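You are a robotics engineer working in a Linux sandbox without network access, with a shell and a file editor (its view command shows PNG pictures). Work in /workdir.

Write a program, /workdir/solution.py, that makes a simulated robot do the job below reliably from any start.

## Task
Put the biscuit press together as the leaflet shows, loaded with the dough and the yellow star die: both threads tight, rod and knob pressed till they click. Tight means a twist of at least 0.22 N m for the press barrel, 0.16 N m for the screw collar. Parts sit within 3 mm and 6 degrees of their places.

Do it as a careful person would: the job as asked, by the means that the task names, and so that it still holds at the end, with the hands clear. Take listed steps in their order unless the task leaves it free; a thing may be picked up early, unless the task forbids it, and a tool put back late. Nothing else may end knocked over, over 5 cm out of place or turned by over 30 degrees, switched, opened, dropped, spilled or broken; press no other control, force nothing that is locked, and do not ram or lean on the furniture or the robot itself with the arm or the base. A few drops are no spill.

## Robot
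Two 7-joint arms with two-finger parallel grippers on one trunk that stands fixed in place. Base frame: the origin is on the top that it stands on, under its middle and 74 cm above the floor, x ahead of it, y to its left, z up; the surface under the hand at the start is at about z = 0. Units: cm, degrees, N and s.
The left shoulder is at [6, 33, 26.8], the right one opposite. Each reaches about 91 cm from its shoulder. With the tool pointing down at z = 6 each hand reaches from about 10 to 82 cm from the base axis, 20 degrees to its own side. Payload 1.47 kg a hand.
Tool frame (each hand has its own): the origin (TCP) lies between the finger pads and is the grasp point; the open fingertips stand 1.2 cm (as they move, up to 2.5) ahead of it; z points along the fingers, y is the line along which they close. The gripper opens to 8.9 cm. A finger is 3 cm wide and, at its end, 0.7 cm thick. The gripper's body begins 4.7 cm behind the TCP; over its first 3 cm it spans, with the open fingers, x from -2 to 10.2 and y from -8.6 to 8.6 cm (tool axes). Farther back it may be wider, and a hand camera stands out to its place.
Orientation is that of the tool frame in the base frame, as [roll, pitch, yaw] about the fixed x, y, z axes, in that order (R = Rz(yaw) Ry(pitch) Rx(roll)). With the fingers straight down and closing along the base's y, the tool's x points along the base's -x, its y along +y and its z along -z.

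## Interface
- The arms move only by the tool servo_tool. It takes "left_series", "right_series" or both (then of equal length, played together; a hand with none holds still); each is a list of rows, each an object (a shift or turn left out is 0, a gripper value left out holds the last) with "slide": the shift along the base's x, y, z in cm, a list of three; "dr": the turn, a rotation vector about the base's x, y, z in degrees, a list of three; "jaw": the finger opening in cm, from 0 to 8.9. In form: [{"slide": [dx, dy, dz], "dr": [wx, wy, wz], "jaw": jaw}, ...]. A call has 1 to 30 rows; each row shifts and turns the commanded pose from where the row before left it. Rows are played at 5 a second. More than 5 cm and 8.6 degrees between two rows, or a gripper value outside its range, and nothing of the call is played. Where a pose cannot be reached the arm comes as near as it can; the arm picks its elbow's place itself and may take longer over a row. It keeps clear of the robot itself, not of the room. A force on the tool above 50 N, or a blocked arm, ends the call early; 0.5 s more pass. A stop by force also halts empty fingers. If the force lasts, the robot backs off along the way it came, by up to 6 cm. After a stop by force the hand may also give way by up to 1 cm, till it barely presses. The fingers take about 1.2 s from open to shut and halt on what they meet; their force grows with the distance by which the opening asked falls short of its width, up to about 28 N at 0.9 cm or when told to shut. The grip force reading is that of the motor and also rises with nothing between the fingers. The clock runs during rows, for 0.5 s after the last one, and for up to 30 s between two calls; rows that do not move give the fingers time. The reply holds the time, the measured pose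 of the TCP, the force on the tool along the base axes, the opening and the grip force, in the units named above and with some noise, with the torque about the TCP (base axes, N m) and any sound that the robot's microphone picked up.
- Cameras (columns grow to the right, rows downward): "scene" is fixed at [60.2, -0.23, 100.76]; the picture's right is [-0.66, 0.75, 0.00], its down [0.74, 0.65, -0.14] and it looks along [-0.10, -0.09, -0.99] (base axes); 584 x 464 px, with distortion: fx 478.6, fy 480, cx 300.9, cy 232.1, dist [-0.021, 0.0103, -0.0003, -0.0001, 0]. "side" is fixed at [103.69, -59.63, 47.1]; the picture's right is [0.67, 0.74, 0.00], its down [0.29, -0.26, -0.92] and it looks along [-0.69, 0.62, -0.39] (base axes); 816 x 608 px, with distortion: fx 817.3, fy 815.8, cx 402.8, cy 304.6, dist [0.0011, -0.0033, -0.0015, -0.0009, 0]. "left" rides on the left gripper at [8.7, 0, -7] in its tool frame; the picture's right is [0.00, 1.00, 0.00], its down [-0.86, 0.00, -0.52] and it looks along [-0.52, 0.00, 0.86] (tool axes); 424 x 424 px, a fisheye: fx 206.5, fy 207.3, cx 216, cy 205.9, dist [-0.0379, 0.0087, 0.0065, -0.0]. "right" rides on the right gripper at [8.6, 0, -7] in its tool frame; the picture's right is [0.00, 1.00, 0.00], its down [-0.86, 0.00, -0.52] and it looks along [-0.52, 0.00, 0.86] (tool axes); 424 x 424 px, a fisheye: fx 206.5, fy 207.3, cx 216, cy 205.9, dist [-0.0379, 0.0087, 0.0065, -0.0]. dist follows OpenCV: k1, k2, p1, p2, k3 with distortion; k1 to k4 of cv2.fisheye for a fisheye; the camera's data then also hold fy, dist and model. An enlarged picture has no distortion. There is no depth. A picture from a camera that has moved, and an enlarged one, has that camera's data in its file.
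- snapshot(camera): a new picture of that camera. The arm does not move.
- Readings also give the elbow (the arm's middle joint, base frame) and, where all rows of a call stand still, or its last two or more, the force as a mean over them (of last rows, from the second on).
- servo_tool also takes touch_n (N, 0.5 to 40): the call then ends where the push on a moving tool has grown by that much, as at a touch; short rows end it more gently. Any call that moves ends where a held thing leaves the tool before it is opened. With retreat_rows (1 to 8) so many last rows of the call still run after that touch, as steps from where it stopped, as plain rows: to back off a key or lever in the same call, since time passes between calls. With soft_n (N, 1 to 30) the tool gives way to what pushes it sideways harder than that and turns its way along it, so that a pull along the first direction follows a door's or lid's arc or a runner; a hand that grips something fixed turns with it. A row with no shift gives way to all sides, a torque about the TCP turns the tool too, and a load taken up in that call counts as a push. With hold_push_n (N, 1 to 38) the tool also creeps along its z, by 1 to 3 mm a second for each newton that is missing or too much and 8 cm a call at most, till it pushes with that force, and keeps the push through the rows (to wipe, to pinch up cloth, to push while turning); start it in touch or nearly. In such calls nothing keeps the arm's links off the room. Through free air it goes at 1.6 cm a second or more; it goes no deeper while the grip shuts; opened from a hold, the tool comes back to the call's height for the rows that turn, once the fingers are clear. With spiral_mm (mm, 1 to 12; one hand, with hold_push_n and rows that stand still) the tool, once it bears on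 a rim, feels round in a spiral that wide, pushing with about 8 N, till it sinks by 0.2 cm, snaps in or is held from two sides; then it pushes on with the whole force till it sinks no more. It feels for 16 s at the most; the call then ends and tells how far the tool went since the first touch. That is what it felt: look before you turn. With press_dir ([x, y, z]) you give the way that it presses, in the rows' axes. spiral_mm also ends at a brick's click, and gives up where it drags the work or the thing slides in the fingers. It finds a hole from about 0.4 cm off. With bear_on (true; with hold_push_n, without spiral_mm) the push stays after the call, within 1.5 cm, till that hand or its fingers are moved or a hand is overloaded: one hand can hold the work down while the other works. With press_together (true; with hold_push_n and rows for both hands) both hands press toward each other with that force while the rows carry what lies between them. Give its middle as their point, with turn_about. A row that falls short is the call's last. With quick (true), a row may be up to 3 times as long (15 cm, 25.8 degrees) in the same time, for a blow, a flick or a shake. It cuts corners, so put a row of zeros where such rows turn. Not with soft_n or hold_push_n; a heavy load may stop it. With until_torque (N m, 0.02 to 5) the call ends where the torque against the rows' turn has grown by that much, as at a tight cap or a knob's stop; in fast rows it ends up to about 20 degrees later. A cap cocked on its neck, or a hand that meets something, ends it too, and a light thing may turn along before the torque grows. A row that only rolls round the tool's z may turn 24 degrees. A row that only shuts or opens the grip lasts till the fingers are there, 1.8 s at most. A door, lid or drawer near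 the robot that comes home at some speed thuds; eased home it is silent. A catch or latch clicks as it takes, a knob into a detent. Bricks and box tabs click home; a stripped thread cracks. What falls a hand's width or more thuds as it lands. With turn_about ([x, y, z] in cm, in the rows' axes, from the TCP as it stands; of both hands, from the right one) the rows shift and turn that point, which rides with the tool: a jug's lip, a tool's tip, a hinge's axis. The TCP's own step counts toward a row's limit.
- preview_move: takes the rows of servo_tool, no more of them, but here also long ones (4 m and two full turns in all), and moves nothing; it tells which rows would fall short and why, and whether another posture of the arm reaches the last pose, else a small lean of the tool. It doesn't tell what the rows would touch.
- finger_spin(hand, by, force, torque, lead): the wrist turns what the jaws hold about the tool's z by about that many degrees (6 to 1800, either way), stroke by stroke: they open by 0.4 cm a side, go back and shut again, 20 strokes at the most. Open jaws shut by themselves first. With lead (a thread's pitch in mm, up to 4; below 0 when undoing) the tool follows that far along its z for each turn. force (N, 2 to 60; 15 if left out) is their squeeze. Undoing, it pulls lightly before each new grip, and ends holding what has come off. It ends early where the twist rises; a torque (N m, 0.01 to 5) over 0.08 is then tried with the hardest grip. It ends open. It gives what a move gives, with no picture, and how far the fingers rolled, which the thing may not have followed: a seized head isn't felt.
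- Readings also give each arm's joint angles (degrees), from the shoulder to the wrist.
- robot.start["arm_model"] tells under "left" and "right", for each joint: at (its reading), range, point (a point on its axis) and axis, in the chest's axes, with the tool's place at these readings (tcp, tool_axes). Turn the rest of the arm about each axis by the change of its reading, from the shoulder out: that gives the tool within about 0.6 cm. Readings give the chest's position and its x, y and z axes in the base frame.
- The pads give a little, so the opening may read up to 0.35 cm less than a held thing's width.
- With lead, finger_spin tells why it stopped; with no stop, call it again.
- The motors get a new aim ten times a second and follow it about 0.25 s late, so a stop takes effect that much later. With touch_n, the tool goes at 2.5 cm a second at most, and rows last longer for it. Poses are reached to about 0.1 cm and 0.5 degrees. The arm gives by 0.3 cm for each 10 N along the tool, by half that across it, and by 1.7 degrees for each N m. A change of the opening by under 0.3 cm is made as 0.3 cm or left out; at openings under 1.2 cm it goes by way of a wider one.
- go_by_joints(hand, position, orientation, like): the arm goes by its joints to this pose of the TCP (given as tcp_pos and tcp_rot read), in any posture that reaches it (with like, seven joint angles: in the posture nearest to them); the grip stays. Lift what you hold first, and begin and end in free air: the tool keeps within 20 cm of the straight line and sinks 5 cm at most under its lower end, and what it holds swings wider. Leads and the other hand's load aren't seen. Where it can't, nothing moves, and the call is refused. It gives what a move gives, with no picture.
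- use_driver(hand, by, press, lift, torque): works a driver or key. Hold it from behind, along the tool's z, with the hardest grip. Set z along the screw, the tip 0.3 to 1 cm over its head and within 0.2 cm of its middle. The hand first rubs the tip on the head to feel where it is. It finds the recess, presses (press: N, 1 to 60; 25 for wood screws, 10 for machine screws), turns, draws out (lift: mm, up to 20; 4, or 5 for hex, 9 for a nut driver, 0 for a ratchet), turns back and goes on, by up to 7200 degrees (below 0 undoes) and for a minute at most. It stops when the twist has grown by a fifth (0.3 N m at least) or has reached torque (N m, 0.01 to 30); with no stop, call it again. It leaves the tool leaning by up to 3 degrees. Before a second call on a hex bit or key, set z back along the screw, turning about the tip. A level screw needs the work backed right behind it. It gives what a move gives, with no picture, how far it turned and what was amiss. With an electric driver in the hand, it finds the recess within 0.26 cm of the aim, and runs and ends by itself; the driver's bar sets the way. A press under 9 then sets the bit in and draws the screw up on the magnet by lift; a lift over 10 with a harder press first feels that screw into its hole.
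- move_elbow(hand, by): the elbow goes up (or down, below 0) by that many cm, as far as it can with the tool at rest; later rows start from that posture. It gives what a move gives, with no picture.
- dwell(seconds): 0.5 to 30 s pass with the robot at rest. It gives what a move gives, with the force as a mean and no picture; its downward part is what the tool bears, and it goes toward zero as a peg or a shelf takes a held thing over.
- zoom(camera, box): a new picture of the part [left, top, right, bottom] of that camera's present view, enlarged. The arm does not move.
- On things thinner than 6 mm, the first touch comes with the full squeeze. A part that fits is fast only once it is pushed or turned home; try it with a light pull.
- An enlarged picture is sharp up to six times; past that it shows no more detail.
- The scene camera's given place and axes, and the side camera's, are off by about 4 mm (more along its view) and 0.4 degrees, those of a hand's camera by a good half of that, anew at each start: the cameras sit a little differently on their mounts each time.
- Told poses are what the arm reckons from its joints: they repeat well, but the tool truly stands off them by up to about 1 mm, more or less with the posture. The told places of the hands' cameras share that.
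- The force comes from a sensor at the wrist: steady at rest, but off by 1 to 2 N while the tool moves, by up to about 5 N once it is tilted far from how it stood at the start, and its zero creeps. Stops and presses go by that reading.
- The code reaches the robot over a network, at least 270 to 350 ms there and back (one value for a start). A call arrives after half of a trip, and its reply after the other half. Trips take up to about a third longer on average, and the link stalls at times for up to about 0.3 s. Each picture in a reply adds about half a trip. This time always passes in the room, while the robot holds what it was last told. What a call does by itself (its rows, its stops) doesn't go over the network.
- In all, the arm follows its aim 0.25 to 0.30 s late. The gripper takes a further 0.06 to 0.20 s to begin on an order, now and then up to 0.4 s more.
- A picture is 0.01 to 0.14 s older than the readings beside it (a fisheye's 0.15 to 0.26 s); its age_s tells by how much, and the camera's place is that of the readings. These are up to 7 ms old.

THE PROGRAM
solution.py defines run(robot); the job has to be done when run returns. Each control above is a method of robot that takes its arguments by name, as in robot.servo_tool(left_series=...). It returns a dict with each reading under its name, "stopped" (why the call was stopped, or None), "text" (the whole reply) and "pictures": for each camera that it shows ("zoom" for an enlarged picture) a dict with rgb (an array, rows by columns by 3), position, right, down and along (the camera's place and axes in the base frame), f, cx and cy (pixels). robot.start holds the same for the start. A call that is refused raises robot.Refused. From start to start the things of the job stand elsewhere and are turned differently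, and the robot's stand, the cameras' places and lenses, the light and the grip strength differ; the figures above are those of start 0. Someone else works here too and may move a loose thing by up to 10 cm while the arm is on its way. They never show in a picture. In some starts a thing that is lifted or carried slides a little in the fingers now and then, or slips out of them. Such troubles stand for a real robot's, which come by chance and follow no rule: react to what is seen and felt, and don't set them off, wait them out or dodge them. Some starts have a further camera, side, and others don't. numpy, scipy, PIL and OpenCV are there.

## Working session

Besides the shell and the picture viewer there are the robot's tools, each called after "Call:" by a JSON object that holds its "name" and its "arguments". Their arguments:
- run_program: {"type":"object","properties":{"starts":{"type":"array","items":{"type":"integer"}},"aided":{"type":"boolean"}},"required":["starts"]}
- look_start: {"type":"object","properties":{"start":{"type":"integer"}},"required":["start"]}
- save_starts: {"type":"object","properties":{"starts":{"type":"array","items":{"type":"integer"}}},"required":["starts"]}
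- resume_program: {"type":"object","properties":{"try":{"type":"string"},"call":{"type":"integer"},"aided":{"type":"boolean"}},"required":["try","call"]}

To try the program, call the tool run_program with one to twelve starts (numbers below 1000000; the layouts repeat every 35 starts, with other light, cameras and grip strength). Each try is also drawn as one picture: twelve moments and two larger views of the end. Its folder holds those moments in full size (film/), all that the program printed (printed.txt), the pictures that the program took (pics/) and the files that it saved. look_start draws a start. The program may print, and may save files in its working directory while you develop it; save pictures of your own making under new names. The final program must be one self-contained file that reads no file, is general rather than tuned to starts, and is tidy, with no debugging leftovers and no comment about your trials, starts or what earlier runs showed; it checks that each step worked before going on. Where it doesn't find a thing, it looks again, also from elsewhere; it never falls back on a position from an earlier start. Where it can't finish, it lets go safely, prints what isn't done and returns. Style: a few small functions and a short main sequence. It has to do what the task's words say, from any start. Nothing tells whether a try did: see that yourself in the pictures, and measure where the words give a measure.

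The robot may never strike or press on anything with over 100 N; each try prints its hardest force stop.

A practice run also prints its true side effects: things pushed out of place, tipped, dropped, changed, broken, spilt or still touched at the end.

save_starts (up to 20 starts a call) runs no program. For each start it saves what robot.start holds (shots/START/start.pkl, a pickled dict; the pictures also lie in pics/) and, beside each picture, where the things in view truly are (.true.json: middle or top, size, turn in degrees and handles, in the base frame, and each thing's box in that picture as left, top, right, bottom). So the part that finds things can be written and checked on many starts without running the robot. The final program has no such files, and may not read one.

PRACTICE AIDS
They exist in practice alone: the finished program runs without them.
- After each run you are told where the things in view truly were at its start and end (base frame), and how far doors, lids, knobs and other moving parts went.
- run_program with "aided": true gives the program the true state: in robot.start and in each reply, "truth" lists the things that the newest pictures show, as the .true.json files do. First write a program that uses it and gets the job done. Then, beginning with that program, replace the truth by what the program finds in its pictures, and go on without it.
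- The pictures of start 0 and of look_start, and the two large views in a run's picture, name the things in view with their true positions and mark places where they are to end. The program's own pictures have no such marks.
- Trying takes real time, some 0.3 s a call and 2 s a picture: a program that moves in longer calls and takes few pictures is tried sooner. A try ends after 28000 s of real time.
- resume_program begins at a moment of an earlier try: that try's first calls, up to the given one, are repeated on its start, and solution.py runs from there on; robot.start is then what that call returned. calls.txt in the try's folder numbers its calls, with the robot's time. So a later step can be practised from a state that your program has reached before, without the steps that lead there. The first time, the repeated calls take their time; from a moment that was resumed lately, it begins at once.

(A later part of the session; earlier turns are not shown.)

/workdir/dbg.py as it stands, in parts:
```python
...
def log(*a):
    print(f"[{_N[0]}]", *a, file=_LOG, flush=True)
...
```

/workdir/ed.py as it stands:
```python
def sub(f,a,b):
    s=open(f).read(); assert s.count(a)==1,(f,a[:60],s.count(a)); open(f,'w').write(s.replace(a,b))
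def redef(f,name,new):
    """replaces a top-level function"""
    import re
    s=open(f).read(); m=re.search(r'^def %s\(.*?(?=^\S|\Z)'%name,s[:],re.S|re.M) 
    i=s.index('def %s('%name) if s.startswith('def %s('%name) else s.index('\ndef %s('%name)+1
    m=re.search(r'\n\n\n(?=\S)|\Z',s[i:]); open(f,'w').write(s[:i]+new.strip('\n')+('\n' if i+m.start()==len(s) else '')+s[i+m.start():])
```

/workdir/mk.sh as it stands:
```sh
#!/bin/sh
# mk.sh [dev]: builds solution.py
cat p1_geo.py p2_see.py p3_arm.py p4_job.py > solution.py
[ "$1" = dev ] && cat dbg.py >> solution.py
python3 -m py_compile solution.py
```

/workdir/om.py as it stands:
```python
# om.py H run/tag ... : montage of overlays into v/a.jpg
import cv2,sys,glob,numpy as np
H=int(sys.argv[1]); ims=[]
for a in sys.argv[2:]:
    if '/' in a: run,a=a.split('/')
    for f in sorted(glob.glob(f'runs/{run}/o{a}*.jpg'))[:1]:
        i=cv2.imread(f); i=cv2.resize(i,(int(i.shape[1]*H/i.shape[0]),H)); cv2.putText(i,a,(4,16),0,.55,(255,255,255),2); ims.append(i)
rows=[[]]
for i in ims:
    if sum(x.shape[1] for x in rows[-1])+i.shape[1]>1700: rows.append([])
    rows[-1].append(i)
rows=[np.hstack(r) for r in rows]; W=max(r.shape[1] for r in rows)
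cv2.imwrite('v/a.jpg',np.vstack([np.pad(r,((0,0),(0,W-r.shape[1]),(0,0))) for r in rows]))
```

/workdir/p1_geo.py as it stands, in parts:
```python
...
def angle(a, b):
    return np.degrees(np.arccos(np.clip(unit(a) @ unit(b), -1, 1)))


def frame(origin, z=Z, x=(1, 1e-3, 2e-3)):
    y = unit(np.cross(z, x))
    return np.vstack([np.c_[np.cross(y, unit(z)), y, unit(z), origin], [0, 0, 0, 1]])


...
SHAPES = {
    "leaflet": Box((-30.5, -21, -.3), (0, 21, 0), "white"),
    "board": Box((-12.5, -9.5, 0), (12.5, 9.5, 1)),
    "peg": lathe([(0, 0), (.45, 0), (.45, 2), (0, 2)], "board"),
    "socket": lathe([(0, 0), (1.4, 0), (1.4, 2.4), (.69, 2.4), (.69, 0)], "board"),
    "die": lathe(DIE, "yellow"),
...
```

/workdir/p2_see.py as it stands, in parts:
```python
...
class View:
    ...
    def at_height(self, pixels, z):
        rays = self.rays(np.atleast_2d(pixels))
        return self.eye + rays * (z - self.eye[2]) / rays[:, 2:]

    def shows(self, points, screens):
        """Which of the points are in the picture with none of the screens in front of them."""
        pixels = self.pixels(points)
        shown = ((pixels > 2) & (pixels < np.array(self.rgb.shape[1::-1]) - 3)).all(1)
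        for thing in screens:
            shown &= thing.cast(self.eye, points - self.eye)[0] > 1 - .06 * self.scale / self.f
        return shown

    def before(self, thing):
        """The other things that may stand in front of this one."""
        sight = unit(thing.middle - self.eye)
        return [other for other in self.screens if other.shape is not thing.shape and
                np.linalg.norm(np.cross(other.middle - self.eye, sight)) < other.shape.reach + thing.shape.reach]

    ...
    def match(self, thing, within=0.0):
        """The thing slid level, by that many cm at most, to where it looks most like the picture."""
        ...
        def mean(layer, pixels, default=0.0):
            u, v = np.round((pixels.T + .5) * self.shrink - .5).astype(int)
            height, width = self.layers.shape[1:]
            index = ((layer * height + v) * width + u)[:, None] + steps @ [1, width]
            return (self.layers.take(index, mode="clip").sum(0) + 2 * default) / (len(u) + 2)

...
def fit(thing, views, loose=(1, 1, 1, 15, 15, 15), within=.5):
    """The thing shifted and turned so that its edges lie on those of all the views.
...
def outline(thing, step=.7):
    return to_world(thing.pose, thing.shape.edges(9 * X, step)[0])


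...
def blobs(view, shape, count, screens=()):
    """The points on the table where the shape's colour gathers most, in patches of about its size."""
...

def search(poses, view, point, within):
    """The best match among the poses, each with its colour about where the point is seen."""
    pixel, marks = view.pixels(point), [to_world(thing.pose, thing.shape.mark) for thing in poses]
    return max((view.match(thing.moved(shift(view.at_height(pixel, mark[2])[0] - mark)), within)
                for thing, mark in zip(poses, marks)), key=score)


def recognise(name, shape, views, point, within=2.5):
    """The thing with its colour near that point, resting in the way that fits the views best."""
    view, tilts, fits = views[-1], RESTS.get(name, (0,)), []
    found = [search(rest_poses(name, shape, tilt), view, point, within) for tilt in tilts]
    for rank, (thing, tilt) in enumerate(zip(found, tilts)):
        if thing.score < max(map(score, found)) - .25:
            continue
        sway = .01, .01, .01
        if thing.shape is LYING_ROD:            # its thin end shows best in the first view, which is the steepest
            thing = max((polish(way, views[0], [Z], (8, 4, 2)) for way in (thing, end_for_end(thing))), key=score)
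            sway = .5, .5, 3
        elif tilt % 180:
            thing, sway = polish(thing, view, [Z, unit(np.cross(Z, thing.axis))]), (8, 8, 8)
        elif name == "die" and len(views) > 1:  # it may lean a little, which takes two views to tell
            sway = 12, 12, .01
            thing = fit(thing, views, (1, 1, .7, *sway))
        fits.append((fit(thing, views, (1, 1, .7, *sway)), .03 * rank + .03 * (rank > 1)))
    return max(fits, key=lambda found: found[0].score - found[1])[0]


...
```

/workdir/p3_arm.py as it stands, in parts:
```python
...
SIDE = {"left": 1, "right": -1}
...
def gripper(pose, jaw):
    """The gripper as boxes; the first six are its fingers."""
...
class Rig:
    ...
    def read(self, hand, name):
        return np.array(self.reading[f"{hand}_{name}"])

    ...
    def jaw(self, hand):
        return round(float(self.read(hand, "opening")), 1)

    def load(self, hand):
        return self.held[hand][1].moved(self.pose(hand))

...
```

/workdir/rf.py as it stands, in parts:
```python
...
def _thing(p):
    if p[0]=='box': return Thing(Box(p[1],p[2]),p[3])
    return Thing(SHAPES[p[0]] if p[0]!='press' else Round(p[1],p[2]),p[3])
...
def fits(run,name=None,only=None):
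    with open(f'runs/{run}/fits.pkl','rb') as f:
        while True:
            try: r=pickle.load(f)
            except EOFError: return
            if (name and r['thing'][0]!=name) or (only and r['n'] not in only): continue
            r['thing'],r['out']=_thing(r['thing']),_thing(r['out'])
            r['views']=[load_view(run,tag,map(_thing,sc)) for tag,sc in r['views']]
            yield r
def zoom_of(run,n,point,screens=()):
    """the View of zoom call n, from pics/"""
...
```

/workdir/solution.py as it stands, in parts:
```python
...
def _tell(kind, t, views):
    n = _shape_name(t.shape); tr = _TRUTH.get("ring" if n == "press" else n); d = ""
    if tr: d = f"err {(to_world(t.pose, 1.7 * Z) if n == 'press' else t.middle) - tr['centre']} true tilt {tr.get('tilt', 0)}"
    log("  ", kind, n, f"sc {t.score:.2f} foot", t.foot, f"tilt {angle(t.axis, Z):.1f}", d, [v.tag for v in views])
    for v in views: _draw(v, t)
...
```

Call:
{"name": "run_program", "arguments": {"starts": [193,229,224,210,212,213,215,216,218,219,222,225], "aided": true}}

```text
start 193: the program ran to its end; ended at 1312 s after 599 calls; force stops 0; side effects: none; picture: runs/054_start193/film.png
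truly, at the start (base frame, cm): press foot ring middle [47.5, -5.2, 1.7], turned 81.0 degrees; star die middle [49.9, -22.7, 2.4], turned 93.0 degrees; chilled dough log middle [43.9, -15.5, 4.1], turned -84.0 degrees; piston middle [37.7, 10.2, 2.4], turned 51.0 degrees; long spring middle [56.0, 11.9, 3.8], turned 156.0 degrees; press barrel middle [36.3, -29.3, 3.5], turned 37.0 degrees; plunger rod middle [38.0, 26.0, 6.3], turned 90.0 degrees; screw collar middle [54.3, 23.2, 2.3], turned -143.0 degrees; palm knob middle [57.3, 38.0, 1.6], turned -83.0 degrees; biscuit press leaflet middle [19.7, 3.8, 13.3], turned 90.0 degrees; flower die middle [53.6, -16.6, 2.4], turned 93.0 degrees; die board middle [45.4, -23.0, 1.0], turned 93.0 degrees; plunger board middle [46.0, 21.0, 1.7], turned 90.0 degrees; heart die middle [54.2, -28.5, 2.4], turned 93.0 degrees
truly, at the end (base frame, cm): press foot ring middle [47.4, -5.1, 1.7], turned 78.0 degrees; star die middle [47.3, -5.1, 1.8], turned -147.0 degrees; chilled dough log middle [47.3, -5.2, 5.2], turned -79.0 degrees; piston middle [47.4, -5.1, 10.1], turned 69.0 degrees; long spring middle [47.5, -5.1, 16.5], turned 119.0 degrees; press barrel middle [47.4, -5.1, 7.4], turned -50.0 degrees; plunger rod middle [47.4, -5.1, 15.6], turned 55.0 degrees; screw collar middle [47.4, -5.1, 12.5], turned 3.0 degrees; palm knob middle [47.4, -5.1, 21.2], turned -152.0 degrees; die board middle [45.4, -23.0, 1.0], turned 93.0 degrees; heart die middle [54.2, -28.5, 2.4], turned 93.0 degrees; plunger board middle [46.0, 21.0, 1.7], turned 90.0 degrees; flower die middle [53.6, -16.6, 2.4], turned 93.0 degrees; biscuit press leaflet middle [19.7, 3.8, 13.3], turned 90.0 degrees
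The press is together.

start 229: the program ran to its end; ended at 1295 s after 590 calls; force stops 0; side effects: none; picture: runs/054_start229/film.png
truly, at the start (base frame, cm): press foot ring middle [44.3, -0.5, 1.7], turned 81.0 degrees; star die middle [48.9, -23.1, 2.4], turned 94.0 degrees; chilled dough log middle [36.6, -15.6, 4.1], turned 166.0 degrees; piston middle [59.8, 20.9, 2.4], turned 163.0 degrees; long spring middle [37.1, 34.0, 1.0], turned 2.0 degrees; press barrel middle [34.9, -31.5, 3.5], turned 57.0 degrees; plunger rod middle [38.0, 26.0, 6.3], turned 90.0 degrees; screw collar middle [36.8, 10.8, 2.1], turned 77.0 degrees; palm knob middle [48.9, 32.2, 1.6], turned 171.0 degrees; plunger board middle [46.0, 21.0, 1.7], turned 90.0 degrees; biscuit press leaflet middle [18.8, -1.8, 13.3], turned 92.0 degrees; flower die middle [52.5, -16.8, 2.4], turned 94.0 degrees; die board middle [44.4, -23.4, 1.0], turned 94.0 degrees; heart die middle [53.3, -28.8, 2.4], turned 94.0 degrees
truly, at the end (base frame, cm): press foot ring middle [44.4, -0.5, 1.7], turned 73.0 degrees; star die middle [44.4, -0.5, 1.8], turned -151.0 degrees; chilled dough log middle [44.4, -0.4, 5.2], turned -154.0 degrees; piston middle [44.5, -0.5, 10.1], turned 125.0 degrees; long spring middle [44.5, -0.5, 16.5], turned 126.0 degrees; press barrel middle [44.4, -0.5, 7.4], turned -55.0 degrees; plunger rod middle [44.5, -0.5, 15.6], turned 54.0 degrees; screw collar middle [44.4, -0.5, 12.5], turned -132.0 degrees; palm knob middle [44.5, -0.6, 21.2], turned 135.0 degrees; die board middle [44.4, -23.4, 1.0], turned 94.0 degrees; heart die middle [53.3, -28.8, 2.4], turned 94.0 degrees; plunger board middle [46.0, 21.0, 1.7], turned 90.0 degrees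; flower die middle [52.5, -16.8, 2.4], turned 94.0 degrees
truly, parts that move: bakery box front wall turns from 90 (shut) to 0 (open) degrees: 0 at the start, 0 to 0 on the way, 0 at the end
The press is together.

start 224: the program ran to its end; ended at 1248 s after 591 calls; force stops 0; side effects: none; picture: runs/054_start224/film.png
truly, at the start (base frame, cm): press foot ring middle [43.2, -1.1, 1.7], turned 68.0 degrees; star die middle [53.6, -22.9, 2.4], turned 94.0 degrees; chilled dough log middle [49.6, -14.2, 4.1], turned -79.0 degrees; piston middle [51.9, 16.4, 2.8], turned 69.0 degrees; long spring middle [37.1, 33.1, 1.0], turned 0.0 degrees; press barrel middle [38.1, -19.4, 3.5], turned -11.0 degrees; plunger rod middle [37.5, 24.8, 6.3], turned 87.0 degrees; screw collar middle [42.7, 16.5, 2.3], turned 97.0 degrees; palm knob middle [48.6, 27.5, 2.6], turned 149.0 degrees; biscuit press leaflet middle [19.6, -1.4, 13.3], turned 89.0 degrees; plunger board middle [45.2, 19.4, 1.7], turned 87.0 degrees; flower die middle [57.2, -16.7, 2.4], turned 94.0 degrees; die board middle [49.1, -23.2, 1.0], turned 94.0 degrees; heart die middle [58.0, -28.6, 2.4], turned 94.0 degrees
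truly, at the end (base frame, cm): press foot ring middle [42.9, -1.0, 1.7], turned 63.0 degrees; star die middle [43.0, -1.0, 1.8], turned -142.0 degrees; chilled dough log middle [43.1, -1.1, 5.2], turned -45.0 degrees; piston middle [43.0, -1.0, 10.1], turned 36.0 degrees; long spring middle [42.9, -1.0, 16.5], turned -128.0 degrees; press barrel middle [42.9, -1.0, 7.4], turned -30.0 degrees; plunger rod middle [43.0, -1.0, 15.6], turned 48.0 degrees; screw collar middle [42.9, -1.0, 12.5], turned -118.0 degrees; palm knob middle [43.0, -1.0, 21.2], turned 113.0 degrees; die board middle [49.1, -23.2, 1.0], turned 94.0 degrees; plunger board middle [45.2, 19.4, 1.7], turned 87.0 degrees; heart die middle [58.0, -28.6, 2.4], turned 94.0 degrees; flower die middle [57.2, -16.7, 2.4], turned 94.0 degrees
truly, parts that move: bakery box left front ear turns from 90 (shut) to 0 (open) degrees: -0 at the start, -0 to -0 on the way, -0 at the end; bakery box front wall turns from 90 (shut) to 0 (open) degrees: 0 at the start, 0 to 0 on the way, 0 at the end; bakery box right front ear turns from 90 (shut) to 0 (open) degrees: -0 at the start, -0 to -0 on the way, -0 at the end
The press is together.

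start 210: the program ran to its end; ended at 1386 s after 633 calls; force stops 0; side effects: none; picture: runs/054_start210/film.png
truly, at the start (base frame, cm): press foot ring middle [44.5, -10.5, 1.7], turned 113.0 degrees; star die middle [50.5, -28.0, 2.4], turned 90.0 degrees; chilled dough log middle [42.6, -36.5, 4.1], turned 41.0 degrees; piston middle [53.7, 6.7, 2.8], turned -23.0 degrees; long spring middle [29.6, 16.0, 1.0], turned -99.0 degrees; press barrel middle [32.8, -17.4, 3.2], turned 138.0 degrees; plunger rod middle [38.0, 21.0, 6.3], turned 90.0 degrees; screw collar middle [46.8, 18.5, 2.3], turned -82.0 degrees; palm knob middle [43.2, 27.8, 1.6], turned 94.0 degrees; biscuit press leaflet middle [20.0, -6.0, 13.3], turned 90.0 degrees; plunger board middle [46.0, 16.0, 1.7], turned 90.0 degrees; flower die middle [54.5, -22.0, 2.4], turned 90.0 degrees; die board middle [46.0, -28.0, 1.0], turned 90.0 degrees; heart die middle [54.5, -34.0, 2.4], turned 90.0 degrees
truly, at the end (base frame, cm): press foot ring middle [44.6, -10.4, 1.7], turned 111.0 degrees; star die middle [44.5, -10.4, 1.8], turned -141.0 degrees; chilled dough log middle [44.5, -10.3, 5.2], turned 75.0 degrees; piston middle [44.6, -10.5, 10.1], turned 143.0 degrees; long spring middle [44.5, -10.5, 16.5], turned 57.0 degrees; press barrel middle [44.6, -10.4, 7.4], turned -80.0 degrees; plunger rod middle [44.6, -10.5, 15.6], turned 53.0 degrees; screw collar middle [44.6, -10.4, 12.5], turned 64.0 degrees; palm knob middle [44.6, -10.5, 21.2], turned 58.0 degrees; die board middle [46.0, -28.0, 1.0], turned 90.0 degrees; heart die middle [54.5, -34.0, 2.4], turned 90.0 degrees; flower die middle [54.5, -22.0, 2.4], turned 90.0 degrees; plunger board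 middle [46.0, 16.0, 1.7], turned 90.0 degrees; biscuit press leaflet middle [20.0, -6.0, 13.3], turned 90.0 degrees
Setback: the piston slipped from the fingers.
Setback: there is no room for a grip.
Setback: there is no room for a grip.
The press is together.

start 212: the program ran to its end; ended at 1261 s after 609 calls; force stops 0; side effects: none; picture: runs/054_start212/film.png
truly, at the start (base frame, cm): press foot ring middle [43.1, -1.8, 1.7], turned 110.0 degrees; star die middle [55.2, -22.9, 2.4], turned 92.0 degrees; chilled dough log middle [52.7, -13.5, 4.1], turned -82.0 degrees; piston middle [38.2, 9.4, 2.4], turned -151.0 degrees; long spring middle [54.0, 20.3, 3.8], turned -159.0 degrees; press barrel middle [41.1, -21.9, 3.5], turned -42.0 degrees; plunger rod middle [36.9, 25.4, 6.3], turned 88.0 degrees; screw collar middle [42.3, 18.7, 2.3], turned -165.0 degrees; palm knob middle [48.3, 26.6, 2.6], turned -104.0 degrees; biscuit press leaflet middle [19.1, -4.9, 13.3], turned 88.0 degrees; plunger board middle [44.7, 20.2, 1.7], turned 88.0 degrees; flower die middle [58.9, -16.7, 2.4], turned 92.0 degrees; die board middle [50.7, -23.0, 1.0], turned 92.0 degrees; heart die middle [59.4, -28.7, 2.4], turned 92.0 degrees
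truly, at the end (base frame, cm): press foot ring middle [42.9, -1.8, 1.7], turned 106.0 degrees; star die middle [42.8, -1.8, 1.8], turned -147.0 degrees; chilled dough log middle [43.1, -1.9, 5.2], turned 130.0 degrees; piston middle [43.0, -1.8, 10.1], turned -100.0 degrees; long spring middle [42.8, -1.8, 16.5], turned 167.0 degrees; press barrel middle [42.9, -1.8, 7.4], turned -50.0 degrees; plunger rod middle [42.9, -1.8, 15.6], turned 52.0 degrees; screw collar middle [42.9, -1.8, 12.5], turned -20.0 degrees; palm knob middle [42.9, -1.8, 21.2], turned -138.0 degrees; plunger board middle [44.7, 20.1, 1.7], turned 88.0 degrees; die board middle [50.7, -23.0, 1.0], turned 92.0 degrees; heart die middle [59.4, -28.7, 2.4], turned 92.0 degrees; biscuit press leaflet middle [19.1, -4.9, 13.3], turned 88.0 degrees; flower die middle [58.9, -16.7, 2.4], turned 92.0 degrees
Setback: the dough slipped from the fingers.
The press is together.

start 213: the program ran to its end; ended at 1157 s after 571 calls; force stops 0; side effects: none; picture: runs/054_start213/film.png
truly, at the start (base frame, cm): press foot ring middle [46.7, -5.2, 1.7], turned 82.0 degrees; star die middle [50.2, -28.1, 2.4], turned 75.0 degrees; chilled dough log middle [39.1, -18.6, 4.1], turned 155.0 degrees; piston middle [36.4, 20.9, 2.8], turned -23.0 degrees; long spring middle [54.8, 23.9, 3.8], turned 55.0 degrees; press barrel middle [47.4, -19.9, 3.5], turned -178.0 degrees; plunger rod middle [36.8, 25.8, 6.3], turned 92.0 degrees; screw collar middle [45.4, 19.6, 2.3], turned 16.0 degrees; palm knob middle [47.2, 29.7, 2.6], turned -46.0 degrees; plunger board middle [45.0, 21.1, 1.7], turned 92.0 degrees; flower die middle [55.6, -23.4, 2.4], turned 75.0 degrees;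 die board middle [45.8, -26.9, 1.0], turned 75.0 degrees; biscuit press leaflet middle [19.6, -3.5, 13.3], turned 90.0 degrees; heart die middle [52.4, -35.0, 2.4], turned 75.0 degrees
truly, at the end (base frame, cm): press foot ring middle [46.7, -4.9, 1.7], turned 79.0 degrees; star die middle [46.8, -4.9, 1.8], turned 31.0 degrees; chilled dough log middle [46.8, -4.7, 5.2], turned -171.0 degrees; piston middle [46.7, -4.9, 10.1], turned -9.0 degrees; long spring middle [46.7, -4.8, 16.5], turned 0.0 degrees; press barrel middle [46.7, -4.9, 7.4], turned -136.0 degrees; plunger rod middle [46.7, -4.9, 15.6], turned 37.0 degrees; screw collar middle [46.7, -4.9, 12.5], turned 147.0 degrees; palm knob middle [46.7, -4.9, 21.2], turned -109.0 degrees; heart die middle [52.4, -35.0, 2.4], turned 75.0 degrees; die board middle [45.8, -26.9, 1.0], turned 75.0 degrees; plunger board middle [45.0, 21.1, 1.7], turned 92.0 degrees; flower die middle [55.8, -23.4, 2.4], turned 75.0 degrees; biscuit press leaflet middle [19.6, -3.5, 13.3], turned 90.0 degrees
The press is together.

start 215: the program ran to its end; ended at 1187 s after 553 calls; force stops 0; side effects: none; picture: runs/054_start215/film.png
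truly, at the start (base frame, cm): press foot ring middle [46.7, -4.3, 1.7], turned 65.0 degrees; star die middle [50.4, -27.8, 2.4], turned 95.0 degrees; chilled dough log middle [40.1, -26.2, 4.1], turned 73.0 degrees; piston middle [55.1, 9.5, 2.8], turned 9.0 degrees; long spring middle [35.0, 12.5, 3.8], turned 76.0 degrees; press barrel middle [42.7, -35.1, 3.5], turned 84.0 degrees; plunger rod middle [37.7, 20.8, 6.3], turned 95.0 degrees; screw collar middle [43.7, 18.3, 2.3], turned -30.0 degrees; palm knob middle [45.9, 27.7, 1.6], turned 166.0 degrees; flower die middle [53.9, -21.5, 2.4], turned 95.0 degrees; die board middle [45.9, -28.3, 1.0], turned 95.0 degrees; heart die middle [54.9, -33.5, 2.4], turned 95.0 degrees; plunger board middle [46.0, 16.5, 1.7], turned 95.0 degrees; biscuit press leaflet middle [19.4, 0.0, 13.3], turned 93.0 degrees
truly, at the end (base frame, cm): press foot ring middle [46.8, -4.2, 1.7], turned 61.0 degrees; star die middle [46.9, -4.2, 1.8], turned -162.0 degrees; chilled dough log middle [46.7, -4.1, 5.2], turned 90.0 degrees; piston middle [46.9, -4.2, 10.1], turned -30.0 degrees; long spring middle [46.9, -4.1, 16.5], turned 38.0 degrees; press barrel middle [46.8, -4.2, 7.4], turned -97.0 degrees; plunger rod middle [46.9, -4.2, 15.6], turned 59.0 degrees; screw collar middle [46.8, -4.2, 12.5], turned 115.0 degrees; palm knob middle [46.9, -4.2, 21.2], turned 41.0 degrees; die board middle [45.9, -28.3, 1.0], turned 95.0 degrees; heart die middle [54.9, -33.5, 2.4], turned 95.0 degrees; plunger board middle [46.0, 16.5, 1.7], turned 94.0 degrees; flower die middle [53.9, -21.5, 2.4], turned 95.0 degrees; biscuit press leaflet middle [19.4, 0.0, 13.3], turned 93.0 degrees
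The press is together.

start 216: the program ran to its end; ended at 1262 s after 582 calls; force stops 0; side effects: none; picture: runs/054_start216/film.png
truly, at the start (base frame, cm): press foot ring middle [44.2, 1.0, 1.7], turned 66.0 degrees; star die middle [51.6, -23.0, 2.4], turned 75.0 degrees; chilled dough log middle [45.4, -29.5, 4.1], turned -128.0 degrees; piston middle [35.1, 14.6, 2.8], turned 37.0 degrees; long spring middle [39.2, 21.0, 3.8], turned -49.0 degrees; press barrel middle [50.6, -13.6, 3.5], turned -167.0 degrees; plunger rod middle [38.0, 26.0, 6.3], turned 90.0 degrees; screw collar middle [46.1, 17.9, 2.3], turned -134.0 degrees; palm knob middle [47.0, 36.2, 1.6], turned -93.0 degrees; biscuit press leaflet middle [19.2, -2.1, 13.3], turned 90.0 degrees; plunger board middle [46.0, 21.0, 1.7], turned 90.0 degrees; die board middle [47.3, -21.9, 1.0], turned 75.0 degrees; flower die middle [57.0, -18.2, 2.4], turned 75.0 degrees; heart die middle [54.0, -29.8, 2.4], turned 75.0 degrees
truly, at the end (base frame, cm): press foot ring middle [44.5, 1.1, 1.7], turned 61.0 degrees; star die middle [44.5, 1.1, 1.8], turned 34.0 degrees; chilled dough log middle [44.6, 0.9, 5.2], turned -96.0 degrees; piston middle [44.5, 1.0, 10.1], turned -14.0 degrees; long spring middle [44.4, 1.2, 16.5], turned -82.0 degrees; press barrel middle [44.5, 1.1, 7.4], turned -30.0 degrees; plunger rod middle [44.5, 1.0, 15.6], turned 99.0 degrees; screw collar middle [44.5, 1.1, 12.5], turned 10.0 degrees; palm knob middle [44.5, 1.0, 21.2], turned 157.0 degrees; heart die middle [54.0, -29.8, 2.4], turned 75.0 degrees; plunger board middle [46.0, 21.0, 1.7], turned 90.0 degrees; die board middle [47.3, -21.9, 1.0], turned 75.0 degrees; flower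 die middle [57.0, -18.2, 2.4], turned 75.0 degrees
Setback: the knob is no longer where it was.
The press is together.

start 218: the program ran to its end; ended at 1281 s after 581 calls; force stops 0; side effects: none; picture: runs/054_start218/film.png
truly, at the start (base frame, cm): press foot ring middle [43.5, 2.7, 1.7], turned 56.0 degrees; star die middle [50.3, -18.9, 2.4], turned 87.0 degrees; chilled dough log middle [36.4, -9.8, 4.1], turned -87.0 degrees; piston middle [56.1, 17.1, 2.8], turned 0.0 degrees; long spring middle [36.1, 17.8, 3.8], turned -77.0 degrees; press barrel middle [42.5, -26.3, 3.5], turned 141.0 degrees; plunger rod middle [38.0, 31.0, 6.3], turned 90.0 degrees; screw collar middle [59.3, 26.7, 2.1], turned 180.0 degrees; palm knob middle [50.1, 39.7, 1.6], turned 9.0 degrees; biscuit press leaflet middle [20.5, 2.7, 13.3], turned 90.0 degrees; plunger board middle [46.0, 26.0, 1.7], turned 90.0 degrees; flower die middle [54.6, -13.1, 2.4], turned 87.0 degrees; die board middle [45.8, -18.7, 1.0], turned 87.0 degrees; heart die middle [54.0, -25.1, 2.4], turned 87.0 degrees
truly, at the end (base frame, cm): press foot ring middle [43.1, 2.9, 1.7], turned 53.0 degrees; star die middle [43.1, 2.9, 1.8], turned 43.0 degrees; chilled dough log middle [43.1, 3.1, 5.2], turned -53.0 degrees; piston middle [43.1, 2.9, 10.1], turned -143.0 degrees; long spring middle [43.0, 2.9, 16.5], turned -108.0 degrees; press barrel middle [43.1, 2.9, 7.4], turned -27.0 degrees; plunger rod middle [43.1, 2.9, 15.6], turned 55.0 degrees; screw collar middle [43.1, 2.9, 12.5], turned -35.0 degrees; palm knob middle [43.1, 2.9, 21.2], turned -26.0 degrees; plunger board middle [46.0, 26.0, 1.7], turned 90.0 degrees; heart die middle [54.0, -25.1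, 2.4], turned 87.0 degrees; die board middle [45.8, -18.7, 1.0], turned 87.0 degrees; flower die middle [54.6, -13.1, 2.4], turned 87.0 degrees; biscuit press leaflet middle [20.5, 2.7, 13.3], turned 90.0 degrees
Setback: the piston slipped from the fingers.
Setback: the piston is not seen in its place.
The press is together.

start 219: the program ran to its end; ended at 1293 s after 604 calls; force stops 0; side effects: none; picture: runs/054_start219/film.png
truly, at the start (base frame, cm): press foot ring middle [43.0, -5.5, 1.7], turned 89.0 degrees; star die middle [52.0, -25.1, 2.4], turned 103.0 degrees; chilled dough log middle [36.3, -12.7, 2.0], turned -161.0 degrees; piston middle [54.8, 8.3, 2.8], turned -153.0 degrees; long spring middle [38.6, 14.8, 3.8], turned 122.0 degrees; press barrel middle [39.9, -28.4, 3.5], turned -160.0 degrees; plunger rod middle [38.6, 21.0, 6.3], turned 88.0 degrees; screw collar middle [51.0, 15.7, 2.3], turned 5.0 degrees; palm knob middle [60.9, 23.7, 1.6], turned 176.0 degrees; biscuit press leaflet middle [20.6, -5.1, 13.3], turned 92.0 degrees; plunger board middle [46.4, 15.7, 1.7], turned 88.0 degrees; flower die middle [54.5, -18.3, 2.4], turned 103.0 degrees; die board middle [47.6, -26.1, 1.0], turned 103.0 degrees; heart die middle [57.2, -30.0, 2.4], turned 103.0 degrees
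truly, at the end (base frame, cm): press foot ring middle [43.0, -5.7, 1.7], turned 89.0 degrees; star die middle [43.1, -5.6, 1.8], turned -145.0 degrees; chilled dough log middle [42.9, -5.8, 5.2], turned 115.0 degrees; piston middle [43.1, -5.7, 10.1], turned -148.0 degrees; long spring middle [43.0, -5.6, 16.5], turned 85.0 degrees; press barrel middle [43.0, -5.7, 7.4], turned 10.0 degrees; plunger rod middle [43.1, -5.7, 15.6], turned 49.0 degrees; screw collar middle [43.0, -5.7, 12.5], turned 148.0 degrees; palm knob middle [43.1, -5.7, 21.2], turned 138.0 degrees; die board middle [47.6, -26.1, 1.0], turned 103.0 degrees; plunger board middle [46.4, 15.7, 1.7], turned 88.0 degrees; heart die middle [57.2, -30.0, 2.4], turned 103.0 degrees; flower die middle [54.5, -18.3, 2.4], turned 103.0 degrees; biscuit press leaflet middle [20.6, -5.1, 13.3], turned 92.0 degrees
truly, parts that move: bakery box front wall turns from 90 (shut) to 0 (open) degrees: 0 at the start, 0 to 0 on the way, 0 at the end; bakery box right front ear turns from 90 (shut) to 0 (open) degrees: -0 at the start, -0 to -0 on the way, -0 at the end
Setback: the piston is no longer where it was.
The press is together.

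start 222: the program ran to its end; ended at 1309 s after 591 calls; force stops 0; side effects: none; picture: runs/054_start222/film.png
truly, at the start (base frame, cm): press foot ring middle [43.8, 1.1, 1.7], turned 99.0 degrees; star die middle [51.1, -24.1, 2.4], turned 82.0 degrees; chilled dough log middle [45.4, -14.9, 4.1], turned -41.0 degrees; piston middle [59.4, 10.7, 2.4], turned 170.0 degrees; long spring middle [54.7, 22.3, 3.8], turned -119.0 degrees; press barrel middle [28.9, -24.9, 2.8], turned 113.0 degrees; plunger rod middle [37.7, 25.7, 6.3], turned 91.0 degrees; screw collar middle [43.9, 15.7, 2.3], turned 156.0 degrees; palm knob middle [46.2, 26.6, 2.6], turned -97.0 degrees; flower die middle [56.0, -18.8, 2.4], turned 82.0 degrees; plunger board middle [45.8, 20.9, 1.7], turned 91.0 degrees; die board middle [46.7, -23.5, 1.0], turned 82.0 degrees; heart die middle [54.2, -30.6, 2.4], turned 82.0 degrees; biscuit press leaflet middle [21.2, -0.6, 13.3], turned 90.0 degrees
truly, at the end (base frame, cm): press foot ring middle [43.5, 1.3, 1.7], turned 96.0 degrees; star die middle [43.5, 1.3, 1.8], turned 41.0 degrees; chilled dough log middle [43.4, 1.4, 5.2], turned -2.0 degrees; piston middle [43.5, 1.3, 10.1], turned 165.0 degrees; long spring middle [43.4, 1.3, 16.5], turned -153.0 degrees; press barrel middle [43.5, 1.3, 7.3], turned 134.0 degrees; plunger rod middle [43.5, 1.3, 15.6], turned 55.0 degrees; screw collar middle [43.5, 1.3, 12.5], turned -60.0 degrees; palm knob middle [43.5, 1.3, 21.2], turned -74.0 degrees; heart die middle [54.2, -30.6, 2.4], turned 82.0 degrees; die board middle [46.7, -23.5, 1.0], turned 82.0 degrees; plunger board middle [45.8, 21.0, 1.7], turned 91.0 degrees; flower die middle [56.0,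 -18.8, 2.4], turned 82.0 degrees
Setback: the knob is no longer where it was.
The press is together.

start 225: the program ran to its end; ended at 1384 s after 656 calls; force stops 0; side effects: none; picture: runs/054_start225/film.png
truly, at the start (base frame, cm): press foot ring middle [42.2, -1.3, 1.7], turned 62.0 degrees; star die middle [52.9, -23.2, 2.4], turned 89.0 degrees; chilled dough log middle [40.5, -13.6, 4.1], turned 5.0 degrees; piston middle [36.6, 31.8, 2.4], turned -53.0 degrees; long spring middle [33.7, 15.6, 3.8], turned 148.0 degrees; press barrel middle [36.5, -27.5, 3.5], turned 25.0 degrees; plunger rod middle [38.0, 26.0, 6.3], turned 90.0 degrees; screw collar middle [50.3, 18.0, 2.3], turned -104.0 degrees; palm knob middle [46.4, 35.0, 1.6], turned -168.0 degrees; biscuit press leaflet middle [20.5, -1.2, 13.3], turned 90.0 degrees; plunger board middle [46.0, 21.0, 1.7], turned 90.0 degrees; flower die middle [57.0, -17.3, 2.4], turned 89.0 degrees; die board middle [48.4, -23.1, 1.0], turned 89.0 degrees; heart die middle [56.7, -29.3, 2.4], turned 89.0 degrees
truly, at the end (base frame, cm): press foot ring middle [42.3, -1.3, 1.7], turned 60.0 degrees; star die middle [42.3, -1.3, 1.8], turned -161.0 degrees; chilled dough log middle [42.2, -1.2, 5.2], turned 41.0 degrees; piston middle [42.3, -1.3, 10.1], turned -94.0 degrees; long spring middle [42.4, -1.3, 16.5], turned -148.0 degrees; press barrel middle [42.3, -1.3, 7.4], turned -27.0 degrees; plunger rod middle [42.3, -1.3, 15.6], turned 56.0 degrees; screw collar middle [42.3, -1.3, 12.5], turned 46.0 degrees; palm knob middle [42.3, -1.3, 21.2], turned 158.0 degrees; plunger board middle [46.0, 21.0, 1.7], turned 90.0 degrees; die board middle [48.4, -23.1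, 1.0], turned 89.0 degrees; heart die middle [56.7, -29.3, 2.4], turned 89.0 degrees; flower die middle [57.0, -17.3, 2.4], turned 89.0 degrees
Setback: the barrel is no longer where it was.
Setback: the barrel is no longer where it was.
Setback: the fingers missed the spring.
Setback: the fingers missed the spring.
Setback: the spring slipped from the fingers.
The press is together.
```

```bash
cd /workdir; sh mk.sh; cp solution.py sol_v4.py; grep -c "> find_from" runs/054_*/log.txt | sed 's/runs.054_start//; s/.log.txt//' | tr '\n' ' '; echo; for r in 210 225; do echo "== $r"; grep "SETBACK\|> find_from\|rec \(spring\|barrel\)\|> pick_up" runs/054_start$r/log.txt | sed 's/  */ /g; s/\[ /[/g; s/true tilt/tt/' | cut -c1-125; done
```

```text
193:2 210:1 212:0 213:1 215:0 216:0 218:1 219:0 222:0 224:0 225:1 229:0 
== 210
[11] rec barrel sc 0.87 foot [29.91 -22.51 3.73] tilt 98.9 err [-0.55 -0.49 -0.28] tt 98 ['011_scene']
[15] rec spring sc 0.79 foot [26.66 15.76 2.03] tilt 115.1 err [-0.45 -0.73 -0.16] tt 90 ['015_scene']
[18] > pick_up ['die']
[63] rec barrel sc 0.88 foot [30.54 -22.27 3.72] tilt 98.7 err [0.07 -0.23 -0.27] tt 98 ['063_scene']
[63] > pick_up ['barrel']
[66] rec barrel sc 0.84 foot [30.47 -21.96 3.79] tilt 98.1 err [0.02 0.07 -0.15] tt 98 ['066_right']
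[68] rec barrel sc 0.85 foot [30.59 -21.94 4.02] tilt 98.1 err [0.13 0.1 0.07] tt 98 ['066_right', '068_right']
[222] > pick_up ['dough']
[258] > pick_up ['piston']
[268] SETBACK in pick_up the piston slipped from the fingers
[276] > pick_up ['piston']
[323] > pick_up ['rod']
[355] > pick_up ['collar']
[499] rec spring sc 0.79 foot [27.14 15.97 0.86] tilt 84.4 err [0.29 -0.46 0.14] tt 90 ['499_scene']
[499] > pick_up ['spring']
[503] rec spring sc 0.89 foot [25.66 16.57 0.31] tilt 90.3 err [-1.18 0.1 -0.7 ] tt 90 ['503_left']
[507] rec spring sc 0.88 foot [31.97 15.37 0.92] tilt 92.8 err [-0.38 -0.15 -0.22] tt 90 ['503_left', '507_left']
[507] SETBACK in easiest there is no room for a grip
[516] rec spring sc 0.78 foot [27.22 16.02 1.8 ] tilt 110.8 err [0.19 -0.49 -0.19] tt 90 ['516_scene']
[516] > pick_up ['spring']
[520] rec spring sc 0.89 foot [32.87 15.16 1.6 ] tilt 94.7 err [0.52 -0.34 0.37] tt 90 ['520_left']
[524] rec spring sc 0.85 foot [26.64 16.26 0.84] tilt 87.2 err [-0.2 -0.21 -0.02] tt 90 ['520_left', '524_left']
[524] SETBACK in easiest there is no room for a grip
[531] > find_from_elsewhere ['spring']
[534] rec spring sc 0.83 foot [26.56 15.67 0.36] tilt 79.5 err [-0.29 -0.44 -0.13] tt 90 ['534_left']
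[535] > pick_up ['spring']
[539] rec spring sc 0.81 foot [29.44 15.67 -0.8 ] tilt 0.0 err [-0.16 -0.33 1. ] tt 90 ['539_left']
[541] rec spring sc 0.79 foot [26.49 15.9 0.18] tilt 81.0 err [-0.35 -0.18 -0.38] tt 90 ['539_left', '541_left']
[592] > pick_up ['knob']
== 225
[11] rec barrel sc 0.85 foot [38.61 -31.93 3.08] tilt 90.8 err [-0.18 0.3 -0.5 ] tt 90 ['011_scene']
[15] rec spring sc 0.82 foot [29.92 15.23 -1. ] tilt 54.9 err [-1.56 0.18 -3.19] tt 0 ['015_scene']
[18] > pick_up ['die']
[62] rec barrel sc 0.86 foot [39. -32.17 3.11] tilt 91.2 err [-0.23 -0.17 -0.49] tt 90 ['062_scene']
[62] > pick_up ['barrel']
[65] rec barrel sc 0.67 foot [30.69 -14.47 2.73] tilt 88.4 err [-3.94 8.1 -0.62] tt 90 ['065_right']
[68] rec barrel sc 0.63 foot [30.69 -14.55 2.9 ] tilt 88.6 err [-3.93 8.02 -0.47] tt 90 ['065_right', '068_right']
[68] SETBACK in pick_up the barrel is no longer where it was
[76] rec barrel sc 0.85 foot [39. -32.18 3.11] tilt 91.3 err [-0.22 -0.17 -0.5 ] tt 90 ['076_scene']
[76] > pick_up ['barrel']
[79] rec barrel sc 0.68 foot [31. -14.38 2.85] tilt 89.4 err [-3.8 8.11 -0.59] tt 90 ['079_right']
[82] rec barrel sc 0.63 foot [30.69 -14.59 2.91] tilt 88.6 err [-3.92 7.99 -0.47] tt 90 ['079_right', '082_right']
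[82] SETBACK in pick_up the barrel is no longer where it was
[89] > find_from_elsewhere ['barrel']
[92] rec barrel sc 0.84 foot [38.83 -33.18 2.89] tilt 89.5 err [-0.35 -1.15 -0.57] tt 90 ['092_left']
[93] > pick_up ['barrel']
[96] rec barrel sc 0.87 foot [39.16 -32.04 3.44] tilt 91.4 err [-0.04 -0.02 -0.19] tt 90 ['096_right']
[98] rec barrel sc 0.88 foot [39.17 -32. 3.59] tilt 91.4 err [-0.03 0.01 -0.04] tt 90 ['096_right', '098_right']
[250] > pick_up ['dough']
[285] > pick_up ['piston']
[319] > pick_up ['rod']
[353] > pick_up ['collar']
[512] rec spring sc 0.80 foot [29.82 14.7 -0.65] tilt 56.7 err [-1.6 -0.35 -2.91] tt 0 ['512_scene']
[512] > pick_up ['spring']
[516] rec spring sc 0.84 foot [26.8 13.76 -0.1 ] tilt 65.6 err [-4.35 -1.76 -2.74] tt 0 ['516_left']
[520] rec spring sc 0.67 foot [34.21 15.45 1.63] tilt 102.1 err [-2.16 0.44 -2.76] tt 0 ['516_left', '520_left']
[535] SETBACK in hand_over the fingers missed the spring
[552] SETBACK in hand_over the fingers missed the spring
[557] SETBACK in survey the spring slipped from the fingers
[564] rec spring sc 0.67 foot [35.05 36.94 1.48] tilt 93.0 err [0.25 0.4 0.33] tt 90 ['564_scene']
[565] rec spring sc 0.67 foot [35.06 36.94 1.5 ] tilt 92.9 err [0.25 0.4 0.36] tt 90 ['565_scene']
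[565] > pick_up ['spring']
[568] rec spring sc 0.68 foot [34.99 36.19 1.25] tilt 99.2 err [0.15 -0.39 -0.2 ] tt 90 ['568_left']
[570] rec spring sc 0.70 foot [35.03 36.26 0.88] tilt 79.6 err [0.18 -0.32 0.39] tt 90 ['568_left', '570_left']
[616] > pick_up ['knob']
```

```bash
cd /workdir && python3 om.py 300 054_start225/065 068 512 516 520 054_start210/499 503 507 539 541
```

```text
(no output)
```

View /workdir/v/a.jpg

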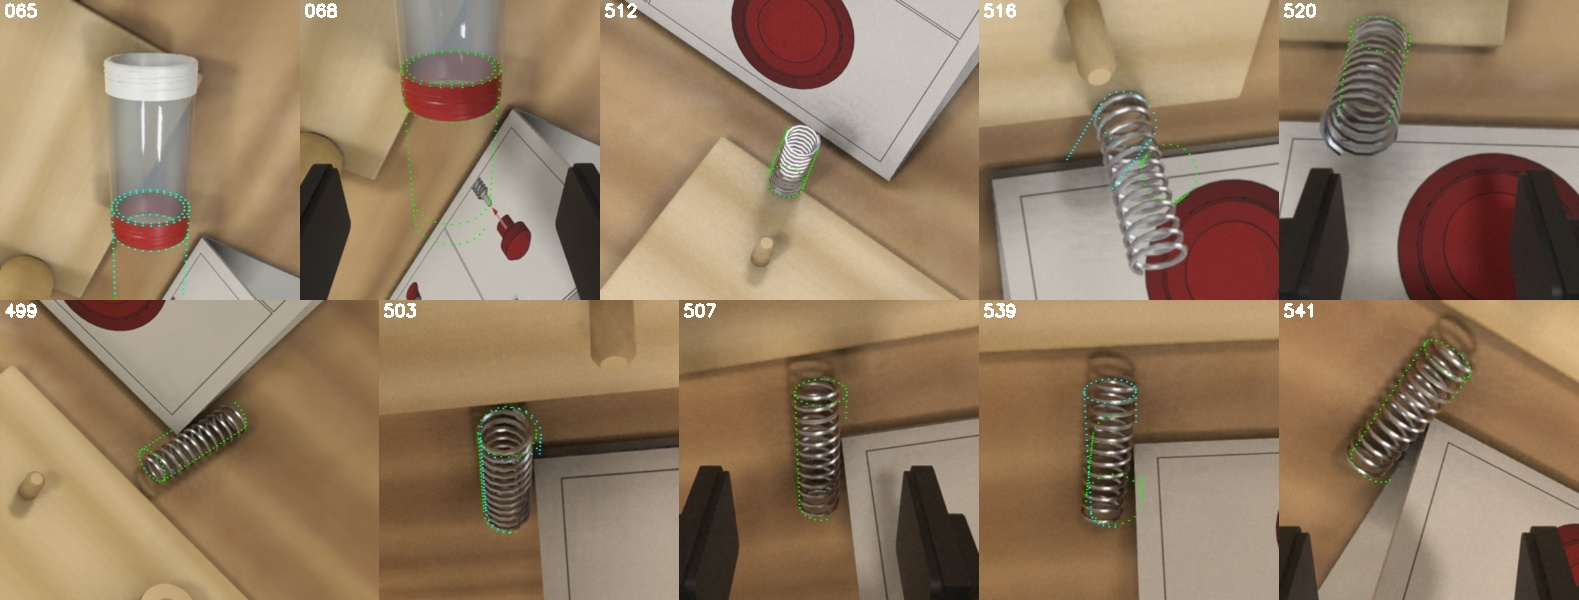

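```bash
cd /workdir && cp p2_see.py /tmp/p2_old.py && cat > /tmp/c.py <<'E'
from ed import *
f='p2_see.py'
sub(f,'''def search(poses, view, point, within):''','''def merit(thing, views):
    """The match, less something for what is out of sight, since that proves nothing."""
    return thing.score - .3 * np.mean([~view.shows(outline(thing), view.before(thing)) for view in views])


def search(poses, view, point, within):''')
sub(f,'''                for thing, mark in zip(poses, marks)), key=score)''','''                for thing, mark in zip(poses, marks)), key=lambda thing: merit(thing, [view]))''')
sub(f,'''        fits.append((fit(thing, views, (1, 1, .7, *sway)), .03 * rank + .03 * (rank > 1)))
    return max(fits, key=lambda found: found[0].score - found[1])[0]''','''        thing = fit(thing, views, (1, 1, .7, *sway))
        askew = max(abs(angle(thing.axis, Z) - tilt) - 15, 0)
        fits.append((thing, merit(thing, views) - .03 * rank - .03 * (rank > 1) - .004 * askew))
    return max(fits, key=lambda found: found[1])[0]''')
E
python3 - < /tmp/c.py; cat > rr.py <<'E'
# python3 rr.py 'runs glob' name,name : re-runs recorded recognitions with /tmp/p2_old.py and p2_see.py, prints the differences
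exec(open('rf.py').read())
import glob,re,sys
new=recognise; G=dict(globals()); src=open('/tmp/p2_old.py').read(); exec(src[src.index('def search('):],G); old=G['recognise']
def records(run):
    with open(f'runs/{run}/fits.pkl','rb') as f:
        while True:
            try: yield pickle.load(f)
            except EOFError: return
MOUNT=frame([8.65,0,-7],[-.52,0,.86],[0,1,0])
for d in sorted(glob.glob('runs/'+sys.argv[1])):
    run=d[5:]; R=list(records(run)); jaw={'left':8.9,'right':8.9}; count=0
    for l in open(d+'/log.txt'):
        m=re.search(r' ([LR]) jaw .* op (\S+)',l)
        if m: jaw['left' if m[1]=='L' else 'right']=float(m[2])
        m=re.match(r'\[(\d+)\]\s+rec (\w+) sc (\S+) .*true tilt (\S+)',l)
        if not m or m[2] not in sys.argv[2].split(',') or float(m[3])<.5: continue
        n,name=int(m[1]),m[2]; r=min(R,key=lambda r:abs(r['n']-n)+500*(r['n']>n)); tr=np.array(r['truth'][name]['centre'])
        scr=[_thing(p) for p in r['views'][0][1] if p[0]!=name and (p[0]!='box' or p[2][1]>20)]; vs=[]
        for k,cam in re.findall(r"'(\d+)_(\w+)'",l):
            v=zoom_of(run,int(k),tr,scr)
            if cam in SIDE: v.screens=v.screens+gripper(frame(v.eye,v.axes[2],v.axes[0])@np.linalg.inv(MOUNT),jaw[cam])
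            vs.append(v)
        b=blobs(v,SHAPES[name],3); c=v.at_height(np.array(v.rgb.shape[1::-1])/2,2)[0]
        p=min(b,key=lambda q:np.linalg.norm(q-c)) if name=='barrel' and len(b) else c
        a,b=old(name,SHAPES[name],vs,p),new(name,SHAPES[name],vs,p); count+=1
        bad=lambda t: abs(abs(90-angle(t.axis,Z))-abs(90-float(m[4])))>28
        if np.linalg.norm(a.middle-b.middle)>.7 or bad(a) or bad(b):
            print(run[9:],n,name,cam,'tt',m[4],*[f'| {t.score:.2f} tilt {angle(t.axis,Z):.0f} err {np.linalg.norm((t.middle-tr)[:2]):.1f}' for t in (a,b)],flush=True)
    print(f'({count})',end=' ',flush=True)
E
(timeout 570 python3 rr.py '054_*' spring,barrel > /tmp/p1.txt 2>&1 & timeout 570 python3 rr.py '053_*' spring,barrel > /tmp/p2.txt 2>&1; wait); cat /tmp/p1.txt; echo; cat /tmp/p2.txt
```

```text
(9) 210 503 spring left tt 90 | 0.90 tilt 88 err 0.7 | 0.89 tilt 90 err 1.7
210 516 spring scene tt 90 | 0.77 tilt 111 err 0.9 | 0.67 tilt 0 err 1.6
(14) (8) (9) (8) (8) (8) 219 64 barrel right tt 90 | 0.69 tilt 88 err 9.2 | 0.81 tilt 90 err 0.3
219 67 barrel right tt 90 | 0.75 tilt 90 err 0.4 | 0.62 tilt 90 err 9.0
(8) (8) (20) 225 15 spring scene tt 0 | 0.80 tilt 55 err 1.6 | 0.75 tilt 0 err 0.6
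225 65 barrel right tt 90 | 0.68 tilt 88 err 8.7 | 0.81 tilt 83 err 0.0
225 68 barrel right tt 90 | 0.66 tilt 89 err 0.2 | 0.64 tilt 88 err 8.6
225 79 barrel right tt 90 | 0.70 tilt 88 err 8.7 | 0.77 tilt 84 err 0.1
225 82 barrel right tt 90 | 0.72 tilt 82 err 0.2 | 0.63 tilt 88 err 8.6
225 512 spring scene tt 0 | 0.79 tilt 60 err 1.7 | 0.75 tilt 0 err 0.6
Traceback (most recent call last):
  File "/workdir/rr.py", line 21, in <module>
    v=zoom_of(run,int(k),tr,scr)
  File "<string>", line 27, in zoom_of
  File "<string>", line 59, in __init__
  File "<string>", line 59, in <genexpr>
cv2.error: OpenCV(4.12.0) /io/opencv/modules/imgproc/src/resize.cpp:4211: error: (-215:Assertion failed) inv_scale_x > 0 in function 'resize'


(9) (17) 182 64 barrel right tt 90 | 0.69 tilt 88 err 9.2 | 0.88 tilt 90 err 0.2
182 66 barrel right tt 90 | 0.66 tilt 87 err 8.8 | 0.88 tilt 89 err 0.2
(8) (8) 188 10 barrel scene tt 90 | 0.57 tilt 0 err 45.4 | 0.57 tilt 0 err 45.4
188 11 barrel scene tt 90 | 0.53 tilt 88 err 56.6 | 0.53 tilt 104 err 56.1
(10) (9) (9) 193 67 barrel scene tt 90 | 0.57 tilt 0 err 56.1 | 0.57 tilt 0 err 56.1
(10) (8) 196 10 barrel scene tt 90 | 0.55 tilt 0 err 30.0 | 0.55 tilt 0 err 30.0
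196 67 barrel right tt 90 | 0.59 tilt 87 err 8.9 | 0.52 tilt 0 err 4.1
196 69 barrel right tt 90 | 0.55 tilt 90 err 9.3 | 0.54 tilt 95 err 4.5
(9) (8) (11) 
```

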